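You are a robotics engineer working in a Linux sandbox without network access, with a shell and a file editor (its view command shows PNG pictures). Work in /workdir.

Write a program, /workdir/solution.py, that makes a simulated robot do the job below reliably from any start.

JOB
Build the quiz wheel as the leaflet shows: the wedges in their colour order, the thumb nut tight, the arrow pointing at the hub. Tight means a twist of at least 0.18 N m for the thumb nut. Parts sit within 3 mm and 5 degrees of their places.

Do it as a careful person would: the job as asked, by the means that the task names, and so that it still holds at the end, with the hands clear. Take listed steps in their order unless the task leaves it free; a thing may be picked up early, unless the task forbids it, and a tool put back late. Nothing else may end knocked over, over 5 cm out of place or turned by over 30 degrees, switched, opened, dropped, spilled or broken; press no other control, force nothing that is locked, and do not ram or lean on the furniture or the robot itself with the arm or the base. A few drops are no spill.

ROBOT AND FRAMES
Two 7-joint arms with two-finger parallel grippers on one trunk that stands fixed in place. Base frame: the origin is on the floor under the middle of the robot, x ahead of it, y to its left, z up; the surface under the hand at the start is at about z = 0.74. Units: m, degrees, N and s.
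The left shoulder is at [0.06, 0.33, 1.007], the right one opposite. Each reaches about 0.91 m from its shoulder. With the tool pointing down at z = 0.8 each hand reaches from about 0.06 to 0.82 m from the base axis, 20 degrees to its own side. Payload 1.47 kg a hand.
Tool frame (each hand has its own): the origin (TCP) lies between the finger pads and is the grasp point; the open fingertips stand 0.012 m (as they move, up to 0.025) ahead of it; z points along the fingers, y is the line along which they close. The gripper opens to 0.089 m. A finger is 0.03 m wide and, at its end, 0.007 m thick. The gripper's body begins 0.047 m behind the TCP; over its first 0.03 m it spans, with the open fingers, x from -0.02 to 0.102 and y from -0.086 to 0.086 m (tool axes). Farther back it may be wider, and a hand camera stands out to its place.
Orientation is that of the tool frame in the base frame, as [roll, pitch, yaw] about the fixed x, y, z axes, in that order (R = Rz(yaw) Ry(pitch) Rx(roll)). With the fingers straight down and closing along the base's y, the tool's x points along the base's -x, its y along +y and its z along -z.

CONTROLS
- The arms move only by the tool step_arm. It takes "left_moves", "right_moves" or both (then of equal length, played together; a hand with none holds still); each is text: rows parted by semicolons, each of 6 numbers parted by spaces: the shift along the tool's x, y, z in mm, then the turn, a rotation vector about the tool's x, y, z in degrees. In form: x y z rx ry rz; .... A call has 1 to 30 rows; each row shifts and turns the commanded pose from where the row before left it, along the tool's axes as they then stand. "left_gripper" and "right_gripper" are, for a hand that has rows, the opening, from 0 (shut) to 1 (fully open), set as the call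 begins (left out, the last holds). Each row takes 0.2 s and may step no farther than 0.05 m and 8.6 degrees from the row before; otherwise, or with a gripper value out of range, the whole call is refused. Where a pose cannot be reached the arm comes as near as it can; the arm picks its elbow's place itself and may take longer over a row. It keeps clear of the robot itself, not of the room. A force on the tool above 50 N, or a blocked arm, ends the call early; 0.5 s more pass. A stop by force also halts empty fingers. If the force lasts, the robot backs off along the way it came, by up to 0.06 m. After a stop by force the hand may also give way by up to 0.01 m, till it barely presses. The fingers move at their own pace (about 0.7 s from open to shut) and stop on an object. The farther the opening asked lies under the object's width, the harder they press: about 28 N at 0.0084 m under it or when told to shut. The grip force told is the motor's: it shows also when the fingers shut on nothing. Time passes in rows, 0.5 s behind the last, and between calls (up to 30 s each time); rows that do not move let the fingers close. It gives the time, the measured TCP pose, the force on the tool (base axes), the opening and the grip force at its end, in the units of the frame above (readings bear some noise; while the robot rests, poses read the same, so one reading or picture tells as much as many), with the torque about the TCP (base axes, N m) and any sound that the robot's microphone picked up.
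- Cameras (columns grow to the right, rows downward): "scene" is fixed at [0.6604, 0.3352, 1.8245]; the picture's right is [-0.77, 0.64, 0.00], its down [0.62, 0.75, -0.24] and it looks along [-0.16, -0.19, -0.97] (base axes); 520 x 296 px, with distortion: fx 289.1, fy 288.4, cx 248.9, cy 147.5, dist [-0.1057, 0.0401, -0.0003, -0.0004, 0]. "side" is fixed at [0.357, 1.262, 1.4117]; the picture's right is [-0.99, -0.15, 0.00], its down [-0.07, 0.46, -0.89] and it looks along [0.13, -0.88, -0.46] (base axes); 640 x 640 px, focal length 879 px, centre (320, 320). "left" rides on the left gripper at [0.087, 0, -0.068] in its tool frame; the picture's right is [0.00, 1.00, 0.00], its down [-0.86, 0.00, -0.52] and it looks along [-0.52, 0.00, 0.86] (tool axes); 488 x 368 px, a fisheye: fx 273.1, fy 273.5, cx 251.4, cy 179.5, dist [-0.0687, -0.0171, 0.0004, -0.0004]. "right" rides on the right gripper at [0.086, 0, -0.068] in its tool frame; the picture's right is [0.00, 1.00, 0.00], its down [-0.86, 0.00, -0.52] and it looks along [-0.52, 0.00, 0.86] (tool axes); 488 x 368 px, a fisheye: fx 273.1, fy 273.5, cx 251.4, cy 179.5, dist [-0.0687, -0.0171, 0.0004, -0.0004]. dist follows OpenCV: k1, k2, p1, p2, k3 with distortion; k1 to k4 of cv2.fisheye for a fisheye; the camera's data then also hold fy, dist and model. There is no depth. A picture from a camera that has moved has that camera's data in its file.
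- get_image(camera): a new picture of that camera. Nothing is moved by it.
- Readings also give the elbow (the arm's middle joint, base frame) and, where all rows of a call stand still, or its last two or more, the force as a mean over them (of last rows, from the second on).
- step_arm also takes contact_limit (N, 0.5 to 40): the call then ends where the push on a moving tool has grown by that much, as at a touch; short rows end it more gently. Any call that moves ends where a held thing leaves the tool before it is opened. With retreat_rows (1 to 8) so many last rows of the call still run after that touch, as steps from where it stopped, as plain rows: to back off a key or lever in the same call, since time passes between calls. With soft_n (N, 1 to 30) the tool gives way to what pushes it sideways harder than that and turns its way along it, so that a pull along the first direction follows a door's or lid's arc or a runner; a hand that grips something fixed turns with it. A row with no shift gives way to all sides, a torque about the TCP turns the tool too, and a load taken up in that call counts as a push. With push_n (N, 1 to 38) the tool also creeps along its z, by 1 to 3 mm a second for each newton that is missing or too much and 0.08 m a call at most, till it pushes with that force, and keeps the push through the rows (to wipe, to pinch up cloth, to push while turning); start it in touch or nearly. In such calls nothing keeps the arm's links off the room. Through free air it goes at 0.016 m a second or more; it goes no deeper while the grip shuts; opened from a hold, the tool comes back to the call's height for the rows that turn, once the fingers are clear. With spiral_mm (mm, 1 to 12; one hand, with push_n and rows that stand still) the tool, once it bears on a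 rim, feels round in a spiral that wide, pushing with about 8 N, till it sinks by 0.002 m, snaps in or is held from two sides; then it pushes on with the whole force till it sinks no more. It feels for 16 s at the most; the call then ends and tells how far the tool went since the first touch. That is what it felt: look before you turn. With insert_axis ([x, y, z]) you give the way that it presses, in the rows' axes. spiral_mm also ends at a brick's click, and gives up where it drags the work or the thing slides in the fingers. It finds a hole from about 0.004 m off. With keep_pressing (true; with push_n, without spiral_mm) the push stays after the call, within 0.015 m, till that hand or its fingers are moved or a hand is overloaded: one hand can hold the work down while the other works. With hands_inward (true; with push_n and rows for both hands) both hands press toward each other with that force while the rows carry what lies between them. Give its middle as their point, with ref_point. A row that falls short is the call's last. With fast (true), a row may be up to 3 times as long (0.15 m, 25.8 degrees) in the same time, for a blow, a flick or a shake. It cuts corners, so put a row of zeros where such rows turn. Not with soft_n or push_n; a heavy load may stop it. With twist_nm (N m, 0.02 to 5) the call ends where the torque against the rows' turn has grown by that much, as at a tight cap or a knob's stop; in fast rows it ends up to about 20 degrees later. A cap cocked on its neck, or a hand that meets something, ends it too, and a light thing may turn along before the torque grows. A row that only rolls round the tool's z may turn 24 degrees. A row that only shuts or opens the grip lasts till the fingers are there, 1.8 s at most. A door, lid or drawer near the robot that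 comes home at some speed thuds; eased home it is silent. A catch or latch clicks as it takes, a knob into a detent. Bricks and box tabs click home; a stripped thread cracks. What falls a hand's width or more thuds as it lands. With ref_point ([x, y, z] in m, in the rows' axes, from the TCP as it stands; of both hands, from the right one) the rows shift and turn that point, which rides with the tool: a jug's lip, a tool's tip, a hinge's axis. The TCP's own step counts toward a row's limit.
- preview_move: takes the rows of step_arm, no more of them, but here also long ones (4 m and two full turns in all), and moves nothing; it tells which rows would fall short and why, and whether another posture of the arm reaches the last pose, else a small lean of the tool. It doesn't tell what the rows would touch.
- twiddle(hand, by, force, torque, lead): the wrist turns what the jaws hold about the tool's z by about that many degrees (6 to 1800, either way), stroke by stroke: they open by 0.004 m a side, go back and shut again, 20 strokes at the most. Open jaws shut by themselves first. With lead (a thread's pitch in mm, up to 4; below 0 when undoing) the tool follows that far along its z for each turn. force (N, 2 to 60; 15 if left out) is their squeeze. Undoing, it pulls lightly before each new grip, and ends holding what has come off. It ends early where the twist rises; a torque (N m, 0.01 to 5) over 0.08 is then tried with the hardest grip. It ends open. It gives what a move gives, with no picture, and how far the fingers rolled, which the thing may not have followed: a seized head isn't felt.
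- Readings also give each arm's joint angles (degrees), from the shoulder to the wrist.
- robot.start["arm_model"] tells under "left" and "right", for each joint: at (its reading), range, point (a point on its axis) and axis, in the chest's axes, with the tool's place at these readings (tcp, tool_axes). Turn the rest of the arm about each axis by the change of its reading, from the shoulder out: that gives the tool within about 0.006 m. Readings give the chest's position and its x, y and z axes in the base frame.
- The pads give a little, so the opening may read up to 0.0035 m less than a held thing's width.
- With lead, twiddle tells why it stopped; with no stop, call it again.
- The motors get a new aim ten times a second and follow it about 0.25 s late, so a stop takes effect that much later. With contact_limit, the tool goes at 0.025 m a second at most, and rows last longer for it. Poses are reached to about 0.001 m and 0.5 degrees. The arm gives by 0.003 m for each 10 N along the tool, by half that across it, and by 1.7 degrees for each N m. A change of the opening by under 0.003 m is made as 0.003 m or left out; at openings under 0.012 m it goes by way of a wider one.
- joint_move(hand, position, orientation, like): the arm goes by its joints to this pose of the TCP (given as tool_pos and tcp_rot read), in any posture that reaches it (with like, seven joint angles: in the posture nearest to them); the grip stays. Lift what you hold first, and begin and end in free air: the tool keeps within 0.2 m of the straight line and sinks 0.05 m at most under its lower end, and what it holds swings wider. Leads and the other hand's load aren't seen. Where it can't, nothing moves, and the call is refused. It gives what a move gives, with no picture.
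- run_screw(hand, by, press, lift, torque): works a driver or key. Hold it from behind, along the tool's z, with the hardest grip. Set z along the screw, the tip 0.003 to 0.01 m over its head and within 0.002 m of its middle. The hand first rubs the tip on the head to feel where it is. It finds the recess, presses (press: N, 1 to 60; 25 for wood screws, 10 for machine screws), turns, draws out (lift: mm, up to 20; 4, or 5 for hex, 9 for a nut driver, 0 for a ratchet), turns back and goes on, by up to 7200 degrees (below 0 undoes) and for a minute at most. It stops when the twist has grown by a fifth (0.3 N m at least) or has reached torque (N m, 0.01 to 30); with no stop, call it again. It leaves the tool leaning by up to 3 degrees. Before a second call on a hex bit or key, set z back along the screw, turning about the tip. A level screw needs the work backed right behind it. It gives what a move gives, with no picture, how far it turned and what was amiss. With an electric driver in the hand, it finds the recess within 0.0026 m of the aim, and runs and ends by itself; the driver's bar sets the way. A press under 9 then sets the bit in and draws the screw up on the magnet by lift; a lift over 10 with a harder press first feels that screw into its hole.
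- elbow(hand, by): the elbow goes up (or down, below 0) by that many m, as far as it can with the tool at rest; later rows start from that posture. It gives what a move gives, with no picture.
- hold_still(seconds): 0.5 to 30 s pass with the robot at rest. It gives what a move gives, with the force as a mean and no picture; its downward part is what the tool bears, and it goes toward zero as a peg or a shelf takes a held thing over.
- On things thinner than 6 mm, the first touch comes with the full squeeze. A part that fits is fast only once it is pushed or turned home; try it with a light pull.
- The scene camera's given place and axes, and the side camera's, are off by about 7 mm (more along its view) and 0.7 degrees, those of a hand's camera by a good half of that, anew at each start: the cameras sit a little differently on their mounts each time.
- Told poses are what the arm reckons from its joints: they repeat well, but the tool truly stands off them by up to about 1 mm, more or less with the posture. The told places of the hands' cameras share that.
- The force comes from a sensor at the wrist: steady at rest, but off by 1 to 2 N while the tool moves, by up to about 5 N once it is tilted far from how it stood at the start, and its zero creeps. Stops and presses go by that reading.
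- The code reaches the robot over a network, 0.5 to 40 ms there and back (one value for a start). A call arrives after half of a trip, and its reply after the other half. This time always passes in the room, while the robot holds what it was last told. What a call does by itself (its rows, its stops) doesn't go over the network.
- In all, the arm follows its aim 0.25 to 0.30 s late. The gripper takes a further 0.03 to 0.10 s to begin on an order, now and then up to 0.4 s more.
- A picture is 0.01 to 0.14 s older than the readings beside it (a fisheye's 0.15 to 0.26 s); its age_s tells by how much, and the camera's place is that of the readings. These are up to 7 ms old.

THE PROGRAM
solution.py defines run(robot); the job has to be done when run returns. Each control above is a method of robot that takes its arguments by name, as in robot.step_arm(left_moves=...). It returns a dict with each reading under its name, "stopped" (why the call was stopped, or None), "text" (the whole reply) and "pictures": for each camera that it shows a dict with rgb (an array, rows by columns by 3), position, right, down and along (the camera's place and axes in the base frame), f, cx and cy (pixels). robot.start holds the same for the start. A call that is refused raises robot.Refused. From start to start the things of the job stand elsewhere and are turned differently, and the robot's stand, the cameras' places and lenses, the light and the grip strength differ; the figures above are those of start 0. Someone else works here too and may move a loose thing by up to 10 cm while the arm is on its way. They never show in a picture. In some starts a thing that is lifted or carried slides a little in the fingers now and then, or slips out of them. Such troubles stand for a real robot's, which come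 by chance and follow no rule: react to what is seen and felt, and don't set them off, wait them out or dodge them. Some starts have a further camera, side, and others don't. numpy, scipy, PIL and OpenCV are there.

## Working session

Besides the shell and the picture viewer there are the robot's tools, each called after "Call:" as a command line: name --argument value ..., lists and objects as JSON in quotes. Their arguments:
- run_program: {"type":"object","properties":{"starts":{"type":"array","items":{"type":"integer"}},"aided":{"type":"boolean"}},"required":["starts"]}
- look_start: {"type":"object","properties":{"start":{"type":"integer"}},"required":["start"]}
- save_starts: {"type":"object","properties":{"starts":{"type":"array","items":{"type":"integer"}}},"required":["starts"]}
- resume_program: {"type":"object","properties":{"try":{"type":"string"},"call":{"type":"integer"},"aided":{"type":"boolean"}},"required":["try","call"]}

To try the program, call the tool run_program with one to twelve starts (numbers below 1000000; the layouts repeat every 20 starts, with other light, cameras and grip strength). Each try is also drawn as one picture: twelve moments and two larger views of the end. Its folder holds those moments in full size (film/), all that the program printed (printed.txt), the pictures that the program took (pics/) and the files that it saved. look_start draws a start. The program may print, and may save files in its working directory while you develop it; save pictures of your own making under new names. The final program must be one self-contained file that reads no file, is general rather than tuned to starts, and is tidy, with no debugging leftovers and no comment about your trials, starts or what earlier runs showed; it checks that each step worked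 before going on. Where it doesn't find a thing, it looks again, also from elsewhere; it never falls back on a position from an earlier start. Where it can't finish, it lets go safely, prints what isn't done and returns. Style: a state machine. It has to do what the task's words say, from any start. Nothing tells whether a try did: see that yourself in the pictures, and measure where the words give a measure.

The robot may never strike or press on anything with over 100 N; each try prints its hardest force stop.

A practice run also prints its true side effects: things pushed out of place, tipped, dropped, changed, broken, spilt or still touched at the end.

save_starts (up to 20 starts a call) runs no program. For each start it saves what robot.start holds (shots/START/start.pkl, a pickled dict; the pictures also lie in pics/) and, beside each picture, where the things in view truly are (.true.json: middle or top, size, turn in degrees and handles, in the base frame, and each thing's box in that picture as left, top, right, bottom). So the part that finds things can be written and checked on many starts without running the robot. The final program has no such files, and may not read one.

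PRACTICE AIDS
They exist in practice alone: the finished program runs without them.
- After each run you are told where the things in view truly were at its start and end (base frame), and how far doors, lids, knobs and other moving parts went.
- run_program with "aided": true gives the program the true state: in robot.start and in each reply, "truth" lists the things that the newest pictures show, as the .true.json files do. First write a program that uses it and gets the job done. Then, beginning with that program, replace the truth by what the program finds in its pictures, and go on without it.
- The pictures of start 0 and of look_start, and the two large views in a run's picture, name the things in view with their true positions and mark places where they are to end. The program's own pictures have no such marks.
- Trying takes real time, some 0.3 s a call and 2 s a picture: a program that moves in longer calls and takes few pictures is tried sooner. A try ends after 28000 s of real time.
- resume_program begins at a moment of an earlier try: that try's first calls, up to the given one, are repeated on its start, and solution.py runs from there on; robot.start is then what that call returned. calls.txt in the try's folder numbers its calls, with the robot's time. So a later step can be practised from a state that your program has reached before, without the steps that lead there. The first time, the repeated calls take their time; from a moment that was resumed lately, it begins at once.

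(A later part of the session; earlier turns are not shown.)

```bash
cd /workdir && cat src/f_find.py src/g_plan.py src/h_bench.py
```

```text
# ---------------------------------------------------------------- finding the parts

NEAREST = 0.17      # nothing of the job lies nearer to the robot than this x


def balance_colours(view):
    """Set the camera's colour gains so that the table reads grey."""
    brightest, darkest = view.raw.max(2), view.raw.min(2)
    pale = view.raw[(brightest > 70) & (brightest < 250) & (darkest > 0.75 * brightest)]
    if len(pale) > 1000:
        view.camera.gain = 1 / np.median(pale / pale.mean(1, keepdims=True), 0)
        view.maps.clear()


def level(shift, height, yaw):
    """The spread for fitting something that lies level."""
    return [shift, shift, height, 0.01, 0.01, yaw]


def loose(shift, degrees):
    """The spread for fitting something that may lean."""
    return [shift] * 3 + [degrees] * 3


def best_apart(fits, apart, count):
    """The likely fits that rest on so many edge points, best first, one to a place."""
    kept = []
    for fit in sorted(fits, key=lambda fit: -fit.support):
        if (fit.support > 0.5 and fit.count > count
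                and all(flat_distance(fit.pose.p, other.pose.p) > apart for other in kept)):
            kept.append(fit)
    return kept


def match_outline(view, colour, outline, height, yaws, least, hidden=0.0):
    """Level poses at which an outline has the colour just inside it and none just outside,
    leaving out what lies within the hidden radius."""
    cell = (view.pose.p[2] - height) / 90
    steps = np.arange(-120, 120) * cell
    points = view.on_plane(view.centre, height) + steps[None, :, None] * X + steps[:, None, None] * Y
    coarse = points[::4, ::4]
    seen = view.sees(coarse.reshape(-1, 3)).reshape(coarse.shape[:2])
    chart = (view.sample(colour, view.project(points)) - 0.5) * np.kron(seen, np.ones((4, 4)))
    size = np.linalg.norm(outline, axis=1).max()
    half, scores = int(size / cell) + 5, []
    shown = np.hypot(*np.mgrid[-half:half + 1, -half:half + 1]) * cell >= hidden
    for yaw in yaws:
        mask = np.zeros((2 * half + 1,) * 2, np.uint8)
        corners = outline @ turn(Z, yaw)[:2, :2].T / cell + half
        cv2.fillPoly(mask, [np.round(corners * 16).astype(np.int32)], 1, shift=4)
        inside = shown & (mask > 0) & (ndimage.distance_transform_edt(mask) < 3.5)
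        outside = shown & (mask == 0) & (ndimage.distance_transform_edt(1 - mask) < 3.5)
        stencil = inside / inside.sum() - outside / outside.sum()
        scores.append(cv2.filter2D(chart, -1, stencil, borderType=cv2.BORDER_CONSTANT))
    best, score, found = np.argmax(scores, 0), np.max(scores, 0), []
    while len(found) < 5 and score.max() > least:
        peak = np.unravel_index(np.argmax(score), score.shape)
        found.append(Pose(points[peak], turn(Z, yaws[best[peak]])))
        score[flat_distance(points, points[peak]) < 0.5 * size] = -1
    return found


def hole_contrast(view, spot, radius):
    """How much a spot on a level wooden face differs from the wood around it."""
    spots = spot + np.c_[np.vstack([[0, 0], circle(radius, 8)]), np.zeros(9)]
    colours = view.sample("rgb", view.project(spots))
    around = np.median(colours[1:], 0)
    return view.sees(spots[:1])[0] * np.abs(colours[0] / (around + 1) - 1).max()


def find_base(view, table, shape):
    """The base's pose, with the socket telling its ends apart; None if it is not in view.
    The shape is that of the base alone, or of the base with the dish that covers it."""
    middle, covered = BASE_OUTLINE.mean(0), len(shape.members) > 1
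    fits = []
    for guess in match_outline(view, "wood", BASE_OUTLINE - middle, table + BASE_HEIGHT,
                               range(-90, 90, 4), 0.45 - 0.1 * covered, 0.118 * covered):
        for half_turn in (0, 180):
            pose = guess @ Pose(R=turn(Z, half_turn)) @ Pose(-np.r_[middle, 0])
            fit = fit_shape(shape, pose, [view], level(0.01, 0.01, 5))
            socket = hole_contrast(view, fit.pose(SOCKET_DISTANCE * X), 0.014)
            if socket > 0.3 and fit.support > 0.7:
                fits.append(fit)
    return next((fit.pose for fit in best_apart(fits, 0.1, 110)), None)


def find_board(views, table):
    """The parts board's pose, with the arrow's holder telling its corners apart; or None."""
    best, best_score = None, 0.5
    for guess in match_outline(views[0], "wood", BOARD_OUTLINE, table + BOARD_HEIGHT,
                               range(-45, 45, 3), 0.3):
        for quarter in range(0, 360, 90):
            fit = fit_shape(BOARD, guess @ Pose(R=turn(Z, quarter)), views, level(0.01, 0.001, 4))
            holder = fit_shape(HOLDER, fit.pose @ HOLDER_PLACE, views, level(0.002, 0.001, 2), (3, 2))
            hole = np.mean([hole_contrast(view, holder.pose.p, 0.011) for view in views])
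            if fit.support > 0.5 and holder.support + hole > best_score:
                best, best_score = fit.pose, holder.support + hole
    return best


def find_dish(views, table):
    fits = [fit_shape(DISH, guess.shifted(-DISH_RIM * Z), views, [0.01, 0.01, 0.015, 4, 4, 0.01])
            for height in (0.02, 0.05)
            for guess in match_outline(views[0], "black", circle(0.1), table + height, [0], 0.5)]
    return best_apart(fits, 0.05, 100)


def find_wedges(views, table, colour):
    fits = []
    for height in (0.013, 0.05):
        for guess in match_outline(views[0], colour, wedge_outline(), table + height,
                                   range(0, 360, 10), 0.45):
            fits.append(fit_shape(WEDGES[colour], guess.shifted(-0.007 * Z), views,
                                  loose(0.01, 10), (10, 7, 5, 3, 2, 2)))
    return best_apart(fits, 0.035, 90)


def blobs(view, mask, table, least, most):
    """The pixels of each patch in the mask that would cover between least and most m^2."""
    count, labels, stats, centres = cv2.connectedComponentsWithStats(mask.astype(np.uint8))
    pixel_size = np.linalg.norm(view.on_plane(centres[1:], table + 0.02) - view.pose.p,
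                                axis=1) / view.focal[0]
    areas = stats[1:, cv2.CC_STAT_AREA] * pixel_size ** 2
    return [np.argwhere(labels == 1 + index)[:, ::-1]
            for index in np.flatnonzero((areas > least) & (areas < most))]


def pair_blobs(views, found, table, miss):
    """Blobs of two views whose middles lie on rays that meet just above the table."""
    eyes = np.array([view.pose.p for view in views])
    rays = [[view.rays(blob.mean(0)) for blob in some] for view, some in zip(views, found)]
    for (first, a), (second, b) in itertools.product(*map(zip, found, rays)):
        lengths = np.linalg.lstsq(np.c_[a, -b], eyes[1] - eyes[0], rcond=None)[0]
        ends = eyes + lengths[:, None] * [a, b]
        if np.linalg.norm(ends[0] - ends[1]) < miss and -0.01 < ends[0, 2] - table < 0.1 and ends[0, 0] > NEAREST:
            yield ends.mean(0), (first, second)


def find_bores(view, table, shape):
    """Dark spots of about the size of a ring's bore, with the ring's colour around them."""
    radius = shape.prisms[1].offsets[0]
    rgb = cv2.GaussianBlur(view.map("rgb"), (0, 0), 0.7)
    light = rgb.min(2) if shape.colour == "pale" else rgb.max(2)
    size = int(1.2 * radius * view.focal[0] / (view.pose.p[2] - table - 0.04)) + 2
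    face = cv2.morphologyEx(light, cv2.MORPH_CLOSE,
                            cv2.getStructuringElement(cv2.MORPH_ELLIPSE, (2 * size + 1,) * 2))
    found = []
    for share in (0.66, 0.5, 0.8):
        for blob in blobs(view, (light < share * face) & (face > 45), table, 0.5 * radius ** 2, 5.7 * radius ** 2):
            spread = np.linalg.cholesky(np.cov(blob.T, bias=True) + 0.3 * np.eye(2))
            around = blob.mean(0) + circle(2.8, 16) @ spread.T
            if (view.sample(shape.colour, around).mean() > 0.6 and np.linalg.cond(spread) < 3.5
                    and all(np.linalg.norm(blob.mean(0) - other.mean(0)) > 2 for other in found)):
                found.append(blob)
    return found


def find_rings(views, table, shape):
    """Rings, level or leaning, found by their bores."""
    leans = [turn(along(360 * k / count), lean)
             for lean, count in ((0, 1), (25, 6), (48, 10)) for k in range(count)]
    fits = []

    def faces_cameras(pose):
        return all(angle_between(pose.R[:, 2], view.pose.p - pose.p) < 72 for view in views)

    for top, _ in pair_blobs(views, [find_bores(view, table, shape) for view in views], table, 0.003):
        guesses = [Pose(top - axes[:, 2] * shape.prisms[1].height, axes) for axes in leans]
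        for guess in filter(faces_cameras, guesses):
            fits.append(fit_shape(shape, guess, views, loose(0.004, 15), (5, 3, 2, 2)))
            if fits[-1].support > 0.93:
                break
    return best_apart([fit for fit in fits if faces_cameras(fit.pose)], 0.015, 50)


def find_arrow(views, table, others=()):
    """The arrow in any attitude, found by comparing its silhouette with the orange patches."""
    found = []
    for view in views:
        mask = view.map("orange") > 0.5
        for shape, pose in others:
            if shape.colour == "orange":
                hull = cv2.convexHull(view.project(shape.corners(pose)).astype(np.int32))
                mask &= cv2.fillConvexPoly(np.zeros(mask.shape, np.uint8), hull, 1) == 0
        found.append(blobs(view, mask, table, 0.0005, 0.004))
    grid = np.mgrid[-0.006:0.042:0.006, -0.012:0.013:0.006, 0.003:0.074:0.008].reshape(3, -1).T
    body = grid[np.max([solid.depth(grid) for solid in ARROW.solids], 0) > -0.0005]
    middle = body.mean(0)
    attitudes = Rotation.random(2500, random_state=0).as_matrix()
    guesses = [pose @ Pose(-0.022 * Z, turn(Z, yaw))
               for shape, pose in others if shape is HOLDER for yaw in range(0, 360, 90)]
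    for centre, patches in pair_blobs(views, found, table, 0.015):
        cost = np.zeros(len(attitudes))
        for view, patch in zip(views, patches):
            shadow = view.project(centre + (body - middle) @ attitudes.transpose(0, 2, 1))
            shadow += patch.mean(0) - shadow.mean(1, keepdims=True)
            cost += cKDTree(patch).query(shadow)[0].mean(1)
            for pixel in patch[::len(patch) // 30 + 1]:
                cost += np.linalg.norm(shadow - pixel, axis=2).min(1) / 30
        guesses += [Pose(centre - axes @ middle, axes) for axes in attitudes[np.argsort(cost)[:10]]]
    fits = [fit_shape(ARROW, guess, views, loose(0.03, 25), (12, 9, 6, 4, 3, 2, 2), others)
            for guess in guesses]
    return best_apart(fits, 0.1, 80)


# ---------------------------------------------------------------- choosing a grip

@functools.lru_cache(maxsize=None)
def hand_shape(width, opening):
    """The room that a hand sweeps as its fingers close from opening to width."""
    inner, outer, tip = width / 2, opening / 2, finger_tip(width)
    fingers = [(0.012, 0.007, 0.0, 0.003), (0.015, 0.008, 0.003, 0.019), (0.017, 0.016, 0.019, 0.048)]
    prisms = [Prism(rectangle(-x, x, *sorted((side * inner, side * (outer + thick)))),
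                    tip - back, tip - front, step=0.005)
              for x, thick, front, back in fingers for side in (-1, 1)]
    body = [(rectangle(-0.020, 0.020, -outer - 0.04, outer + 0.04), -0.077, tip - 0.048),
            (rectangle(0.020, 0.108, -0.025, 0.025), -0.16, -0.047),
            (rectangle(-0.048, 0.048, -0.06, 0.06), -0.25, -0.077)]
    return Shape(prisms + [Prism(*block, step=0.015) for block in body], None, None)


def clearance(shape, pose, other, other_pose):
    """Roughly the least distance between two shapes; negative where they overlap."""
    least = 0.03
    for a, b, relation in ((shape, other, other_pose.inverse() @ pose),
                           (other, shape, pose.inverse() @ other_pose)):
        points = relation(a.cloud)
        for solid in b.solids:
            low, high = solid.corners.min(0) - 0.03, solid.corners.max(0) + 0.03
            near = points[((points > low) & (points < high)).all(1)]
            if len(near):
                least = min(least, -solid.depth(near).max())
    return least


def crowding(hand, tool, obstacles, margin=0.0):
    """A cost for how near the hand comes to the obstacles; inf if it would touch one."""
    cost = 0.0
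    for shape, pose in obstacles:
        gap = clearance(hand, tool, shape, pose) - margin
        if gap < 0.0004:
            return np.inf
        cost += 1.5 * ramp(gap, 0.005, 0.0) ** 2
    return cost


def strain(arm, tool):
    """A cost for leaning the hand, and for turning it near the last joint's limit."""
    return (angle_between(tool.R[:, 2], -Z) / 30) ** 2 + (arm.roll(tool) / 130) ** 4


def cheapest(options, further_cost, patience=30):
    """The best of (cost, option) pairs and its cost, after adding a cost that is slow to find.
    The search ends after so many options that are possible at all."""
    best, least = None, np.inf
    for cost, option in sorted(options, key=lambda pair: pair[0]):
        if cost >= least or patience == 0:
            break
        total = cost + further_cost(option)
        patience -= total < np.inf
        if total < least:
            best, least = option, total
    return best, least


class Grip:
    """A way to take a part: the fingertips' pose in the part's frame, and the widths. The
    hand may sink on from there till the fingertips rest on the part, and the closing pads
    may twist the part about its z. in_hand is its pose in the tool frame after that."""

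    def __init__(self, tips, width, slack, cost, kind="round", sink=0.0, twist=0):
        self.tool = tips @ Pose(-finger_tip(width) * Z)
        self.in_hand = (self.tool @ Pose(sink * Z)).inverse() @ Pose(R=turn(Z, twist))
        self.width, self.opening, self.kind, self.sink = width, width + 2 * slack, kind, sink
        self.cost = cost + (0.007 - slack) * 200

    @property
    def hand(self):
        return hand_shape(self.width, self.opening)

    def fouls(self, shape):
        """Whether the hand would meet the part itself anywhere but at the pads."""
        return any(clearance(hand_shape(width, self.opening), self.tool, shape, Pose()) < least
                   for width, least in ((self.width + 0.003, -0.001), (self.opening, 0.0012)))


def round_grips(width, heights, lean=0):
    """Grips across something round, with the fingertips near the first height if they can."""
    grips = []
    for yaw, pitch, height, slack in itertools.product(
            range(0, 360, 15), range(-lean, lean + 1, 12), heights, (0.007, 0.0035)):
        aside = 0.005 * np.sign(pitch) * along(yaw)
        lift = 0.008 * np.sin(np.radians(abs(pitch)))
        grips.append(Grip(Pose(aside + (height + lift) * Z, hand_axes(yaw, pitch)), width, slack,
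                          (pitch / 18) ** 2 + 0.5 * (pitch != 0) + 600 * abs(height - heights[0])))
    return grips


def knob_grips():
    """Grips on a wedge's knob, best upright and with the camera over the wedge."""
    return [Grip(Pose((WEDGE_HEIGHT + 0.0025 + abs(pitch) / 4500) * Z, hand_axes(yaw, pitch)), 0.013, slack,
                 (yaw / 75) ** 4 + abs(pitch) / 3, sink=0.0025)
            for yaw in range(-120, 121, 10) for pitch in (0, -15, 15) for slack in (0.007, 0.0035)]


def head_grips():
    """Grips on the two parallel flanks of the arrow's head."""
    middle = np.array([-0.001, 0, HEAD_BOTTOM + 0.006])
    return [Grip(Pose(middle, hand_axes(yaw, pitch)) @ Pose(0.012 * Z), 0.028, slack,
                 (pitch / 40) ** 2, "head")
            for yaw in (0, 180) for pitch in range(-40, 41, 10) for slack in (0.007, 0.0035)]


def post_grips():
    """Grips across the arrow's post, which leave the head free for the other hand."""
    grips = []
    for side, roll, pitch, flip, height, depth, slack in itertools.product(
            range(0, 360, 90), (-20, -10, 0, 10, 20), range(-45, 31, 15), (0, 180),
            (0.005, 0.012, 0.021, 0.030), (0.006, 0.003, 0.0005), (0.007, 0.0035)):
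        axes = turn(Z, side + roll) @ turn(Y, 90 - pitch) @ turn(Z, flip)
        cost = (roll / 16) ** 2 + (pitch / 40) ** 2 + abs(height - 0.021) * 40 + (0.006 - depth) * 400
        grips.append(Grip(Pose(height * Z, axes) @ Pose(depth * Z), 0.012, slack, cost, "post", twist=roll))
    return grips


def moving_grips():
    """Grips on the two faces of the arrow's point, or on its foot and head, good only for
    moving it out of a tight spot."""
    pinches = [([x, 0, HEAD_BOTTOM + 0.006], 0.012, 5 + x * 50) for x in (0.023, 0.028)]
    pinches.append(([0, 0, ARROW_HEIGHT / 2], ARROW_HEIGHT, 6))
    return [Grip(Pose(middle, turn(Z, side) @ turn(X, 90) @ turn(Z, flip)) @ Pose(depth * Z),
                 width, slack, cost - depth * 200, "moving")
            for (middle, width, cost), side, flip, depth, slack in itertools.product(
                pinches, range(0, 360, 15), (0, 180), (0.006, 0.002), (0.007, 0.0035))]


# ---------------------------------------------------------------- what is on the table

class Part:
    """A kind of part: its shape, its finder, the support that a close look has to give it,
    and the ways to grip it."""

    def __init__(self, name, shape, find, sure, grips):
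        self.name, self.shape, self.find, self.sure, self.grips = name, shape, find, sure, grips
        self.is_wedge = shape in WEDGES.values()
        if self.is_wedge:       # its flanks take on the tint of its neighbours in the dish
            tinted = {"red": "reddish", "yellow": "yellowish"}
            self.as_held = shape.using("outline", colour=tinted.get(shape.colour))
        else:                   # the rings' edges are bevelled
            self.as_held = shape.using("all", trim=0.0004 * (shape in (COLLAR, DISC, NUT)))


class Held:
    """The part in a hand, with its pose in the tool frame and the pose it was taken from."""

    def __init__(self, part, grip, origin):
        self.part, self.grip, self.pose, self.origin = part, grip, grip.in_hand, origin

    def fingers(self, tool):
        """The hand, as something that hides the part from the other hand's camera."""
        return [(hand_shape(self.grip.width, self.grip.width), tool)]


class Bench:
    """What is known about the table. Each arm keeps its own pose of the base, as the two
    reckon their places a little differently; assembled parts are kept relative to it."""

    SLAB = Shape([Prism(rectangle(-1, 1, -1, 1), -0.3, 0, step=9)], None, None)

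    def __init__(self):
        self.table, self.middle, self.board = 0.74, None, None
        self.bases = {}     # arm: the base's pose
        self.loose = {}     # part: the poses in which such parts lie about
        self.fallen = {}    # part: the spot over which it left the fingers
        self.built = {}     # part: its place on the base
        self.wheel = {}     # number in the colour order: that wedge's place on the base

    def move_base(self, arm, pose):
        move = (pose @ self.bases[arm].inverse()).levelled()
        move.p[2] = 0
        self.bases = {each: (move @ base).levelled() for each, base in self.bases.items()}

    def assembly(self, arm):
        placed = ([(part.shape, place) for part, place in self.built.items()]
                  + [(wedge(number), place) for number, place in self.wheel.items()])
        return [(shape, self.bases[arm] @ place) for shape, place in placed]

    def landmark(self):
        """The base, with the dish if that is on it."""
        dish = [(DISH.using("top"), place) for part, place in self.built.items() if part.shape is DISH]
        return Group([(BASE.using("all"), Pose())] + dish)

    def slot(self, number):
        """The place for a wedge: the free arc is shared among those that are still to come."""
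        angle = 45 * (number + 1)
        if self.wheel:
            back = next(k for k in range(1, 9) if (number - k) % 8 in self.wheel)
            ahead = next(k for k in range(1, 9) if (number + k) % 8 in self.wheel)
            first, last = (heading(self.wheel[k % 8](0.02 * X)) for k in (number - back, number + ahead))
            angle = first + back * (45 + wrap(last - first - 45 * (back + ahead)) / (back + ahead))
        return Pose(R=turn(Z, angle)) @ Pose([KNOB_RADIUS, 0, COLLAR_HEIGHT + DISH_FLOOR])

    def holder(self):
        return [(HOLDER, self.board @ HOLDER_PLACE)] if self.board else []

    def lying(self, skip=None):
        return [(part.shape, pose) for part, poses in self.loose.items()
                for pose in poses if pose is not skip]

    def fixtures(self):
        """The table, and the leaflet that leans back just behind the middle of the work."""
        return [(self.SLAB, Pose(self.table * Z)), (LEAFLET, Pose(self.middle + 0.17 * X, turn(Y, -59)))]

    def obstacles(self, arm, skip=None):
        things = self.fixtures() + [(BASE, self.bases[arm])]
        if self.board:
            things += [(BOARD, self.board), (PEGS, self.board)] + self.holder()
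        return things + self.assembly(arm) + self.lying(skip)

    def grounded(self, shape, pose):
        """The pose, raised a little if it would have the part sunk in the table or the board."""
        ground = self.fixtures()[:1] + [(BOARD, self.board)] * bool(self.board)
        for rise in np.arange(0, 0.0031, 0.0005):
            if all(clearance(shape, pose.shifted(rise * Z), *thing) > -0.0005 for thing in ground):
                return pose.shifted(rise * Z)
        return pose

    def is_built(self, arm, part, pose):
        return any(shape is part.shape and np.linalg.norm(where.p - pose.p) < 0.012
                   for shape, where in self.assembly(arm))


def catalogue(bench):
    """The parts by name."""
    def rings(shape):
        return lambda views: find_rings(views, bench.table, shape)

    def wedges(colour):
        return lambda views: find_wedges(views, bench.table, colour)

    def arrow(views):
        return find_arrow(views, bench.table,
                          bench.holder() + [thing for thing in bench.lying() if thing[0] is NUT])

    def dish(views):
        return find_dish(views, bench.table)

    parts = [Part("collar", COLLAR, rings(COLLAR), 0.65, round_grips(0.030, (0.002, 0.005), 48)),
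             Part("dish", DISH, dish, 0.7, round_grips(0.040, (0.012,))),
             Part("disc", DISC, rings(DISC), 0.55, round_grips(0.046, (0.0016, 0.004), 36)),
             Part("nut", NUT, rings(NUT), 0.7, round_grips(0.0315, (0.005, 0.008))),
             Part("arrow", ARROW, arrow, 0.72, head_grips() + post_grips() + moving_grips())]
    parts += [Part(f"{colour} wedge", WEDGES[colour], wedges(colour), 0.72, knob_grips())
              for colour in WEDGES]
    return {part.name: part for part in parts}
```

```bash
cd /workdir && cat src/i_skills.py
```

```text
# ---------------------------------------------------------------- looking

NEAR, FAR = 0.19, 0.36      # camera distances for a close look and for an overview
CLEAR = 0.8                 # the support that makes a second close look needless
HEADROOM = 0.10             # above the table, a hand and its load are clear of everything


class Observer:
    """Moves the hands about over the table and keeps the picture of it up to date."""

    def __init__(self, robot):
        self.rig = Rig(robot)
        self.left, self.right = Arm(self.rig, "left"), Arm(self.rig, "right")
        self.bench = Bench()
        self.parts = catalogue(self.bench)
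        self.held = {self.left: None, self.right: None}
        self.search_rolls = itertools.cycle((0, 45, -45))
        self.failed_grips = []

    def other(self, arm):
        return self.right if arm is self.left else self.left

    def check_hold(self, arm):
        held = self.held[arm]
        if held and arm.width < held.grip.width - 0.006:
            self.held[arm] = None
            self.bench.fallen[held.part] = np.r_[arm.tool.p[:2], self.bench.table]
            raise Setback(f"the {held.part.name} slipped out of the fingers")

    def raised(self, arm, pose):
        """The pose lifted, if need be, till hand and load are clear of all on the table."""
        points, held = hand_shape(0.012, 0.06).corners(Pose()), self.held[arm]
        if held:
            points = np.vstack([points, held.part.shape.corners(held.pose)])
        return pose.shifted(Z * max(0, self.bench.table + HEADROOM - pose(points)[:, 2].min()))

    def travel(self, arm, goal, opening=None):
        """Rise, go across and come down gently to goal; an opening is set once the hand is up."""
        clear, over = self.raised(arm, arm.aim), self.raised(arm, goal)
        try:
            if clear.p[2] > arm.aim.p[2] + 0.002:
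                arm.go(clear)
                self.check_hold(arm)
            arm.go(over, opening=opening)
            if over.p[2] > goal.p[2] and arm.feel(goal, force=6, step=0.005):
                raise Setback(f"something is in the {arm.hand} hand's way")
        finally:
            self.check_hold(arm)

    @staticmethod
    def rest_pose(arm):
        place = np.array([0.35, 0.44 * arm.side, 1.0])
        return Pose(place, hand_axes(arm.bearing(place)))

    def rest(self, arm):
        if arm.aim.gap(self.rest_pose(arm))[0] > 0.02:
            self.travel(arm, self.rest_pose(arm))
        if abs(arm.read("joint angles")[2]) > 45:
            arm.swing_to(self.rest_pose(arm))

    def arm_for(self, point):
        """The arm on that side of the table, with the other one out of its way."""
        arm = self.left if point[1] > 0 else self.right
        self.rest(self.other(arm))
        return arm

    def arm_at_base(self):
        return self.arm_for(self.bench.bases[self.right].p)

    def look_from(self, arm, spot, distance, roll=0.0, lean=20.0):
        self.travel(arm, arm.vantage(spot, distance, roll, lean),
                    None if self.held[arm] else FULL_OPENING)
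        return arm.look()

    def look_twice(self, arm, spot, distance, roll=0.0):
        """Two views of a spot, from places side by side."""
        aside = along(arm.bearing(spot) + roll + 90) * (0.03 + 0.1 * distance)
        return [self.look_from(arm, spot + side * aside, distance, roll) for side in (-1, 1)]

    def search_base(self, arm):
        """A view that shows the base, and the base's pose."""
        spots = [(0.48, 0.0), (0.40, 0.15), (0.40, -0.15), (0.60, 0.15), (0.60, -0.15)]
        for x, y in [base.p[:2] for base in self.bench.bases.values()][:1] + spots:
            view = self.look_from(arm, np.array([x, y, self.bench.table]), FAR)
            balance_colours(view)
            base = find_base(view, self.bench.table, self.bench.landmark())
            if base:
                return view, base
        raise Setback("the base is nowhere in view")

    def feel_top(self, arm, top, opening, force):
        """Press with the fingertips where a top should be; gives how much higher it is."""
        tool = Pose(top + finger_tip(opening) * Z, hand_axes(arm.bearing(top)))
        self.travel(arm, tool.shifted(0.035 * Z), opening)
        if arm.feel(tool.shifted(-0.012 * Z), step=0.003):
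            arm.press_down(force)
        return arm.tool.p[2] - tool.p[2]

    def learn_base(self, arm):
        """Find the base, feel its height, and learn the camera's mount from several views of it."""
        view, base = self.search_base(arm)
        corners = base(np.c_[rectangle(-0.07, 0.07, -0.05, 0.05), np.zeros(4)])
        nearest = corners[np.argmin(flat_distance(corners, arm.shoulder))]
        base = base.shifted(self.feel_top(arm, nearest, 0, 3) * Z)
        middle = base(np.r_[BASE_OUTLINE.mean(0), 0])
        views = [view] + [self.look_from(arm, middle, 0.26, roll * arm.side, lean)
                          for roll, lean in ((-110, -5), (0, 0), (60, 40), (110, 0))]
        base, support = calibrate(arm.camera, views, BASE, base)
        if support < 0.88 or any(base.gap(other)[0] > 0.005 or base.gap(other)[1] > 1.5
                                 for other in self.bench.bases.values()):
            raise Setback("the views of the base do not agree")
        self.bench.bases[arm], self.bench.table = base, base.p[2] - BASE_HEIGHT

    def load_of(self, arm):
        held = self.held[arm]
        return [(held.part.shape, arm.tool @ held.pose)] if held else []

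    def follow_base(self, arm, view, sure):
        """Bring the base's pose up to date from a view that shows enough of it."""
        on_it = [thing for thing in self.bench.assembly(arm) if thing[0] is not DISH]
        fit = track(self.bench.landmark(), [self.bench.bases[arm]], view, level(0.003, 0.0001, 2),
                    on_it + self.load_of(arm))
        if fit.count > 25:
            if fit.support < sure:
                raise Setback("the base is not where it was")
            self.bench.move_base(arm, fit.pose)

    def follow_wheel(self, arm, view):
        """See from above how the dish has spun, and where in it each wedge now lies. A wedge
        that is not in its place any more counts as loose again."""
        bench, base = self.bench, self.bench.bases[arm]
        patch = np.array([[x, y, WEDGE_HEIGHT] for x in (0.015, 0.038) for y in (-0.02, -0.01, 0.01, 0.02)])

        def agreement(spun):
            scores = [view.sample(wedge(number).colour, view.project((base @ spun @ place)(patch)))
                      for number, place in bench.wheel.items()]
            return np.sum(scores) / len(patch) - abs(spun.yaw) / 200

        spun = max((Pose(R=turn(Z, yaw)) for yaw in range(-180, 180, 3)), key=agreement)
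        bench.wheel = {number: spun @ place for number, place in bench.wheel.items()}
        for number, place in list(bench.wheel.items()):
            del bench.wheel[number]
            fit = fit_shape(wedge(number).using("top"), base @ place, [view], level(0.004, 0.0001, 6),
                            (12, 8, 5, 3, 2, 2), bench.assembly(arm))
            place = (base.inverse() @ fit.pose).levelled()
            if fit.support > 0.5 and flat_distance(place(-KNOB_RADIUS * X), np.zeros(3)) < 0.005:
                bench.wheel[number] = place
            else:
                bench.loose[self.parts[f"{WEDGE_ORDER[number]} wedge"]].insert(0, fit.pose)

    def look_at_base(self, arm):
        """A view from above, by which the base is brought up to date even if it was moved."""
        view = self.look_from(arm, self.bench.bases[arm].p, 0.24)
        try:
            self.follow_base(arm, view, 0.75)
        except Setback:
            self.bench.move_base(arm, self.search_base(arm)[1])
            view = self.look_from(arm, self.bench.bases[arm].p, 0.24)
            self.follow_base(arm, view, 0.6)
        self.follow_wheel(arm, view)
        return view

    def note_parts(self, arm, views, parts):
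        """Enter where two views show these parts, newcomers first, and strike them where they
        no longer do."""
        for part in parts:
            known = self.bench.loose.get(part, [])
            found = [fit.pose for fit in part.find(views)
                     if not self.bench.is_built(arm, part, fit.pose)][:3]
            found.sort(key=lambda new: any(flat_distance(pose.p, new.p) < 0.01 for pose in known))
            unseen = [pose for pose in known
                      if not all(view.sees(pose.p[None], 40)[0] for view in views)
                      and all(flat_distance(pose.p, new.p) > 0.03 for new in found)]
            self.bench.loose[part] = found + unseen

    def overlook(self, spot, parts, roll=0.0):
        arm = self.arm_for(spot)
        views = self.look_twice(arm, spot, FAR, roll * arm.side)
        board = arm is self.right and find_board(views, self.bench.table)
        if board and board.p[1] < self.bench.middle[1]:
            self.bench.board = board
        self.note_parts(arm, views, parts)

    def search_spots(self, side):
        """Places to look over, beginning beside the base on the given side."""
        offsets = [(-0.06, 0.29), (-0.10, 0.12), (-0.12, 0.44), (0.08, 0.42), (0.08, 0.1), (-0.06, -0.2)]
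        return [self.bench.middle + [dx, side * dy, 0] for dx, dy in offsets]

    def review(self, views, found):
        """Correct or strike what was noted around a part that close views have just shown."""
        for part, poses in self.bench.loose.items():
            for pose in [pose for pose in poses if flat_distance(pose.p, found.p) < 0.12]:
                fit = fit_shape(part.shape, pose, views, loose(0.01, 10), (12, 8, 5, 3, 2, 2))
                if fit.count > 40:
                    pose.p, pose.R = fit.pose.p, fit.pose.R
                if (fit.count > 40 and fit.support < part.sure - 0.1
                        or flat_distance(pose.p, found.p) < 0.02):
                    poses.remove(pose)

    def look_closely(self, part, hint):
        """The arm for a part near the hint, and the part's pose; None if it is not there.
        The hand looks again, from other sides, till the whole part shows clearly."""
        arm, misses, good_views = self.arm_for(hint.p), 0, []
        for roll in (0, 60, -60, 0):
            spot = part.shape.corners(hint).mean(0)
            spot[2] = np.clip(spot[2], self.bench.table + 0.015, self.bench.table + 0.06)
            views = self.look_twice(arm, spot, NEAR + 0.07 * (part.shape is DISH), roll * arm.side)
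            fits = [fit for fit in part.find(views) if not self.bench.is_built(arm, part, fit.pose)]
            misses += not fits
            if misses == 2:
                break
            if not fits:
                continue
            fit = min(fits, key=lambda fit: flat_distance(fit.pose.p, hint.p) - 0.2 * fit.support)
            corners, hint = part.shape.corners(fit.pose), fit.pose
            if (flat_distance(corners.mean(0), spot) > 0.04
                    or any(view.sees(corners).mean() < 0.85 for view in views)):
                continue
            good_views = good_views[-2:] + views
            if len(good_views) > 2 and fit.support < CLEAR:
                fit = fit_shape(part.shape, hint, good_views, loose(0.003, 6), (4, 3, 2, 2), self.bench.holder())
            if fit.support > (CLEAR if len(good_views) == 2 else part.sure):
                pose = self.bench.grounded(part.shape, fit.pose)
                self.review(views, pose)
                self.bench.loose[part].insert(0, pose)
                return arm, pose
        return None

    def locate(self, part):
        """Look closely where the part fell or was seen; failing that, search the table for it."""
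        roll = next(self.search_rolls)
        for spot in [self.bench.fallen.pop(part, None)] + self.search_spots(1 if part.is_wedge else -1):
            if spot is not None:
                self.overlook(spot, [part], roll)
            while self.bench.loose.get(part):
                found = self.look_closely(part, self.bench.loose[part].pop(0))
                if found:
                    return found
        raise Setback(f"the {part.name} is nowhere in view")


# ---------------------------------------------------------------- taking and putting

class Worker(Observer):
    """Takes parts, passes them from hand to hand and puts them in place."""

    def placing(self, arm, grip, in_hand, places):
        """The easiest of the part's possible places, given relative to the base, and its cost."""
        base, back = self.bench.bases[arm], in_hand.inverse()

        def further(place):
            tool = base @ place @ back
            reach = all(arm.posture(pose) is not None for pose in (tool, tool.shifted(0.06 * Z)))
            return crowding(grip.hand, tool, self.bench.fixtures()) if reach else np.inf

        return cheapest([(strain(arm, base @ place @ back), place) for place in places], further, 1)

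    def passing(self, giver, grip, in_hand, seconds):
        """Where to hold a part up, and which of the (cost, grip) pairs the other hand then
        uses. The hands meet in a V."""
        taker, giving = self.other(giver), in_hand.inverse()
        spot = np.array([0.42, 0.1 * giver.side, self.bench.table + 0.18])
        options = []
        for cost, second in seconds:
            cost += crowding(second.hand, second.tool, [(grip.hand, giving)], margin=0.004)
            across, up = unit(np.array([[1, -1], [-1, -1]]) @ [giving.R[:, 2], second.tool.R[:, 2]])
            for yaw, tilt in itertools.product(range(-45, 46, 15), range(-30, 31, 10)):
                axes = turn(Z, 90 * taker.side + yaw) @ turn(Y, tilt) @ [across, np.cross(up, across), up]
                pose = Pose(spot - axes @ second.tool.p, axes)
                options.append((cost + (yaw / 45) ** 2 + strain(giver, pose @ giving)
                                + strain(taker, pose @ second.tool), (pose, second)))

        def further(option):
            ends = ((giver, option[0] @ giving), (taker, option[0] @ option[1].tool))
            cost = 0.0
            for (arm, tool), back in itertools.product(ends, (0, 0.08)):
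                joints = arm.posture(tool @ Pose(-back * Z))
                if joints is None:
                    return np.inf
                cost += ramp(joints[5], 35, 15)
            return cost

        return cheapest(options, further, 8)

    def plan_grip(self, arm, part, pose, sequel):
        """The best grip on a part; sequel(grip) is the cost of what follows with that grip."""
        obstacles = self.bench.obstacles(arm, skip=pose)

        def further(grip):
            tool = pose @ grip.tool
            cost = crowding(grip.hand, tool, obstacles)
            if (cost == np.inf or grip.fouls(part.shape)
                    or any(arm.posture(tool.shifted(rise * Z)) is None for rise in (0, 0.08))):
                return np.inf
            failures = sum(np.linalg.norm(tool.p - other.p) < 0.01 and abs(tool.R[:, 1] @ other.R[:, 1]) > 0.9
                           for other in self.failed_grips)
            return cost + 4 * failures + sequel(grip)

        grip, _ = cheapest([(grip.cost + strain(arm, pose @ grip.tool), grip) for grip in part.grips
                            if (pose.R @ grip.tool.R)[2, 2] < -0.5], further)
        if grip is None:
            raise Setback(f"there is no way to grip the {part.name} as it lies")
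        return grip

    def take(self, arm, part, pose, grip, others):
        """Grip a part, after a last look at it from just behind the grip."""
        self.travel(arm, pose @ grip.tool @ Pose(-0.035 * Z), grip.opening)
        fit = fit_shape(part.shape, pose, [arm.look()], [0.002, 0.002, 0.0005, 1, 1, 3], (5, 3, 2, 2),
                        others)
        if fit.count > 25 and fit.support < 0.45:
            raise Setback(f"the {part.name} is not where it was")
        tool = fit.pose @ grip.tool
        touched = arm.feel(tool @ Pose(2 * grip.sink * Z), step=0.003)
        short = -(tool.inverse() @ arm.tool).p[2]
        if touched and short > 0.003:
            raise Setback(f"something is in the fingers' way at the {part.name}")
        arm.set_opening(0)
        if not -0.0045 < arm.width - grip.width < 0.003:
            arm.set_opening(grip.opening)
            raise Setback(f"the fingers missed the {part.name}")
        self.held[arm] = held = Held(part, grip, pose)
        off = (arm.tool.inverse() @ tool).p
        held.pose = held.pose.shifted(off * [1, 0, not grip.sink])

    def fetch(self, part, sequel):
        """The arm that holds the part, after finding and taking it if none does."""
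        for arm, held in self.held.items():
            if held and held.part is part:
                self.rest(self.other(arm))
                return arm
        arm, pose = self.locate(part)
        grip = self.plan_grip(arm, part, pose, functools.partial(sequel, arm))
        self.failed_grips.append(pose @ grip.tool)
        self.take(arm, part, pose, grip, self.bench.holder())
        self.failed_grips.pop()
        self.bench.loose[part].remove(pose)
        return arm

    def fetch_for(self, part, places):
        return self.fetch(part, lambda arm, grip: self.placing(arm, grip, grip.in_hand, places)[1])

    def pass_over(self, giver, seconds):
        """Hand the held part to the other hand, which takes it by one of the given grips."""
        taker, held = self.other(giver), self.held[giver]
        plan, _ = self.passing(giver, held.grip, held.pose, seconds)
        if plan is None:
            raise Setback(f"the {held.part.name} cannot be passed as it is held")
        pose, grip = plan
        planned = held.pose
        self.travel(giver, pose @ planned.inverse())
        self.travel(taker, pose @ grip.tool @ Pose(-0.08 * Z), grip.opening)
        if not self.measure_held(giver, taker.look()) or planned.gap(held.pose)[1] > 8:
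            raise Setback(f"the {held.part.name} has shifted in the fingers")
        self.take(taker, held.part, giver.tool @ held.pose, grip, held.fingers(giver.tool))
        self.let_go(giver, 0.08)
        self.rest(giver)
        return taker

    def measure_held(self, arm, view):
        """See, with either hand's camera, how the part really sits in the fingers; it may have
        slid or swung between the pads. Tells whether it showed well enough."""
        self.check_hold(arm)
        held, tool = self.held[arm], arm.tool
        pads = tool @ Pose((finger_tip(held.grip.width) - 0.008) * Z)
        place = pads.inverse() @ tool @ held.pose
        slide = 0.002 if held.part.shape is ARROW else 0.001
        if view.camera is arm.camera:
            shape, aside, swing, fingers = held.part.as_held, 0.0003, 12, []
        else:
            shape, aside, swing, fingers = held.part.shape, slide, 60, held.fingers(tool)
        guesses = [pads @ Pose(R=turn(Y, angle)) for angle in sorted(range(-swing, swing + 1, 12), key=abs)]
        fit = track(Group([(shape, place)]), guesses, view, [slide, aside, slide, 0.4, 2, 3], fingers, tool.R)
        shows = fit.count > 45 and fit.support > 0.5
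        if shows:
            held.pose = tool.inverse() @ fit.pose @ place
        return shows

    def tool_for(self, arm, place, rise=0.0):
        """The tool pose that holds the part so far above a place on the base."""
        return (self.bench.bases[arm] @ place).shifted(rise * Z) @ self.held[arm].pose.inverse()

    def held_place(self, arm):
        return self.bench.bases[arm].inverse() @ arm.tool @ self.held[arm].pose

    def hover(self, arm, place, rise):
        """Carry the part over its place, and look at both."""
        self.travel(arm, self.tool_for(arm, place, rise))
        view = arm.look()
        self.measure_held(arm, view)
        self.follow_base(arm, view, 0.5)

    def aim_at(self, arm, places, height):
        """Bring the held part to just above that height, over the easiest of its places."""
        held = self.held[arm]
        place, _ = self.placing(arm, held.grip, held.pose, places)
        if place is None:
            raise Setback(f"the place for the {held.part.name} is out of reach")
        self.hover(arm, place, height - place.p[2] + 0.015)
        arm.settle(self.tool_for(arm, place, height - place.p[2] + 0.004))
        return place

    def lower(self, arm, place, force):
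        """Lower the held part toward its place till it bears; gives its height over the base."""
        arm.feel(arm.aim.shifted((place.p[2] - 0.003 - self.held_place(arm).p[2]) * Z), force=force)
        self.check_hold(arm)
        return self.held_place(arm).p[2]

    def thread_on(self, arm, places, rim):
        """Lower a ring over the axle. If it stays caught on a rim under a push, feel round for the hole."""
        place = self.aim_at(arm, places, STUD_HEIGHT)
        for _ in range(4):
            if self.lower(arm, place, 5) < rim - 0.006:
                return
            arm.press_down(8)
            if self.held_place(arm).p[2] > rim - 0.003:
                arm.press_down(10, spiral_mm=5)
        raise Setback(f"the {self.held[arm].part.name} does not go onto the axle")

    def plug_in(self, arm, place):
        """Lower the arrow's post into the socket. Where it lands on the base instead, the touch
        tells how far along its line of sight the camera misjudged the post's foot."""
        held = self.held[arm]
        self.aim_at(arm, [place], 0)
        for dx, dy in ((0, 0), (0.0015, 0), (-0.0015, 0), (0, 0.0015), (0, -0.0015), (0, 0)):
            height = self.lower(arm, place, 4)
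            if height < place.p[2] + 0.004:
                return
            if abs(height) < 0.004:
                ray = held.pose.p - CAMERA_PLACE
                held.pose = held.pose.shifted(-ray * height / (arm.tool.R @ ray)[2])
            arm.go(arm.aim.shifted((0.004 - self.held_place(arm).p[2]) * Z))
            arm.settle(self.tool_for(arm, place @ Pose([dx, dy, 0]), 0.004 - place.p[2]))
        raise Setback("the arrow does not go into its socket")

    def let_go(self, arm, back=0.02):
        arm.set_opening(self.held[arm].grip.opening)
        self.held[arm] = None
        arm.go(arm.aim @ Pose(-back * Z))

    def set_down(self, arm):
        """Lay the held part down gently where it was taken from. The arrow goes to the middle
        of the emptied board on this arm's side, with its foot away from the arm."""
        held = self.held[arm]
        pose = held.origin
        if held.part.shape is ARROW:
            spot = self.search_spots(arm.side)[0] + BOARD_HEIGHT * Z
            poses = [Pose(spot, hand_axes(yaw) @ held.pose.R) @ Pose(-ARROW_HEIGHT / 2 * Z)
                     for yaw in range(0, 360, 20)]
            pose = min(poses, key=lambda pose: 3 * strain(arm, pose @ held.pose.inverse())
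                       + pose.R[:, 2] @ along(arm.bearing(spot)))
            pose = pose.shifted((spot[2] - ARROW.corners(pose)[:, 2].min()) * Z)
        tool = pose @ held.pose.inverse()
        self.travel(arm, self.raised(arm, tool))
        arm.feel(tool.shifted(-0.03 * Z), step=0.004)
        self.check_hold(arm)
        self.bench.loose[held.part].insert(0, arm.tool @ held.pose)
        self.let_go(arm)
```

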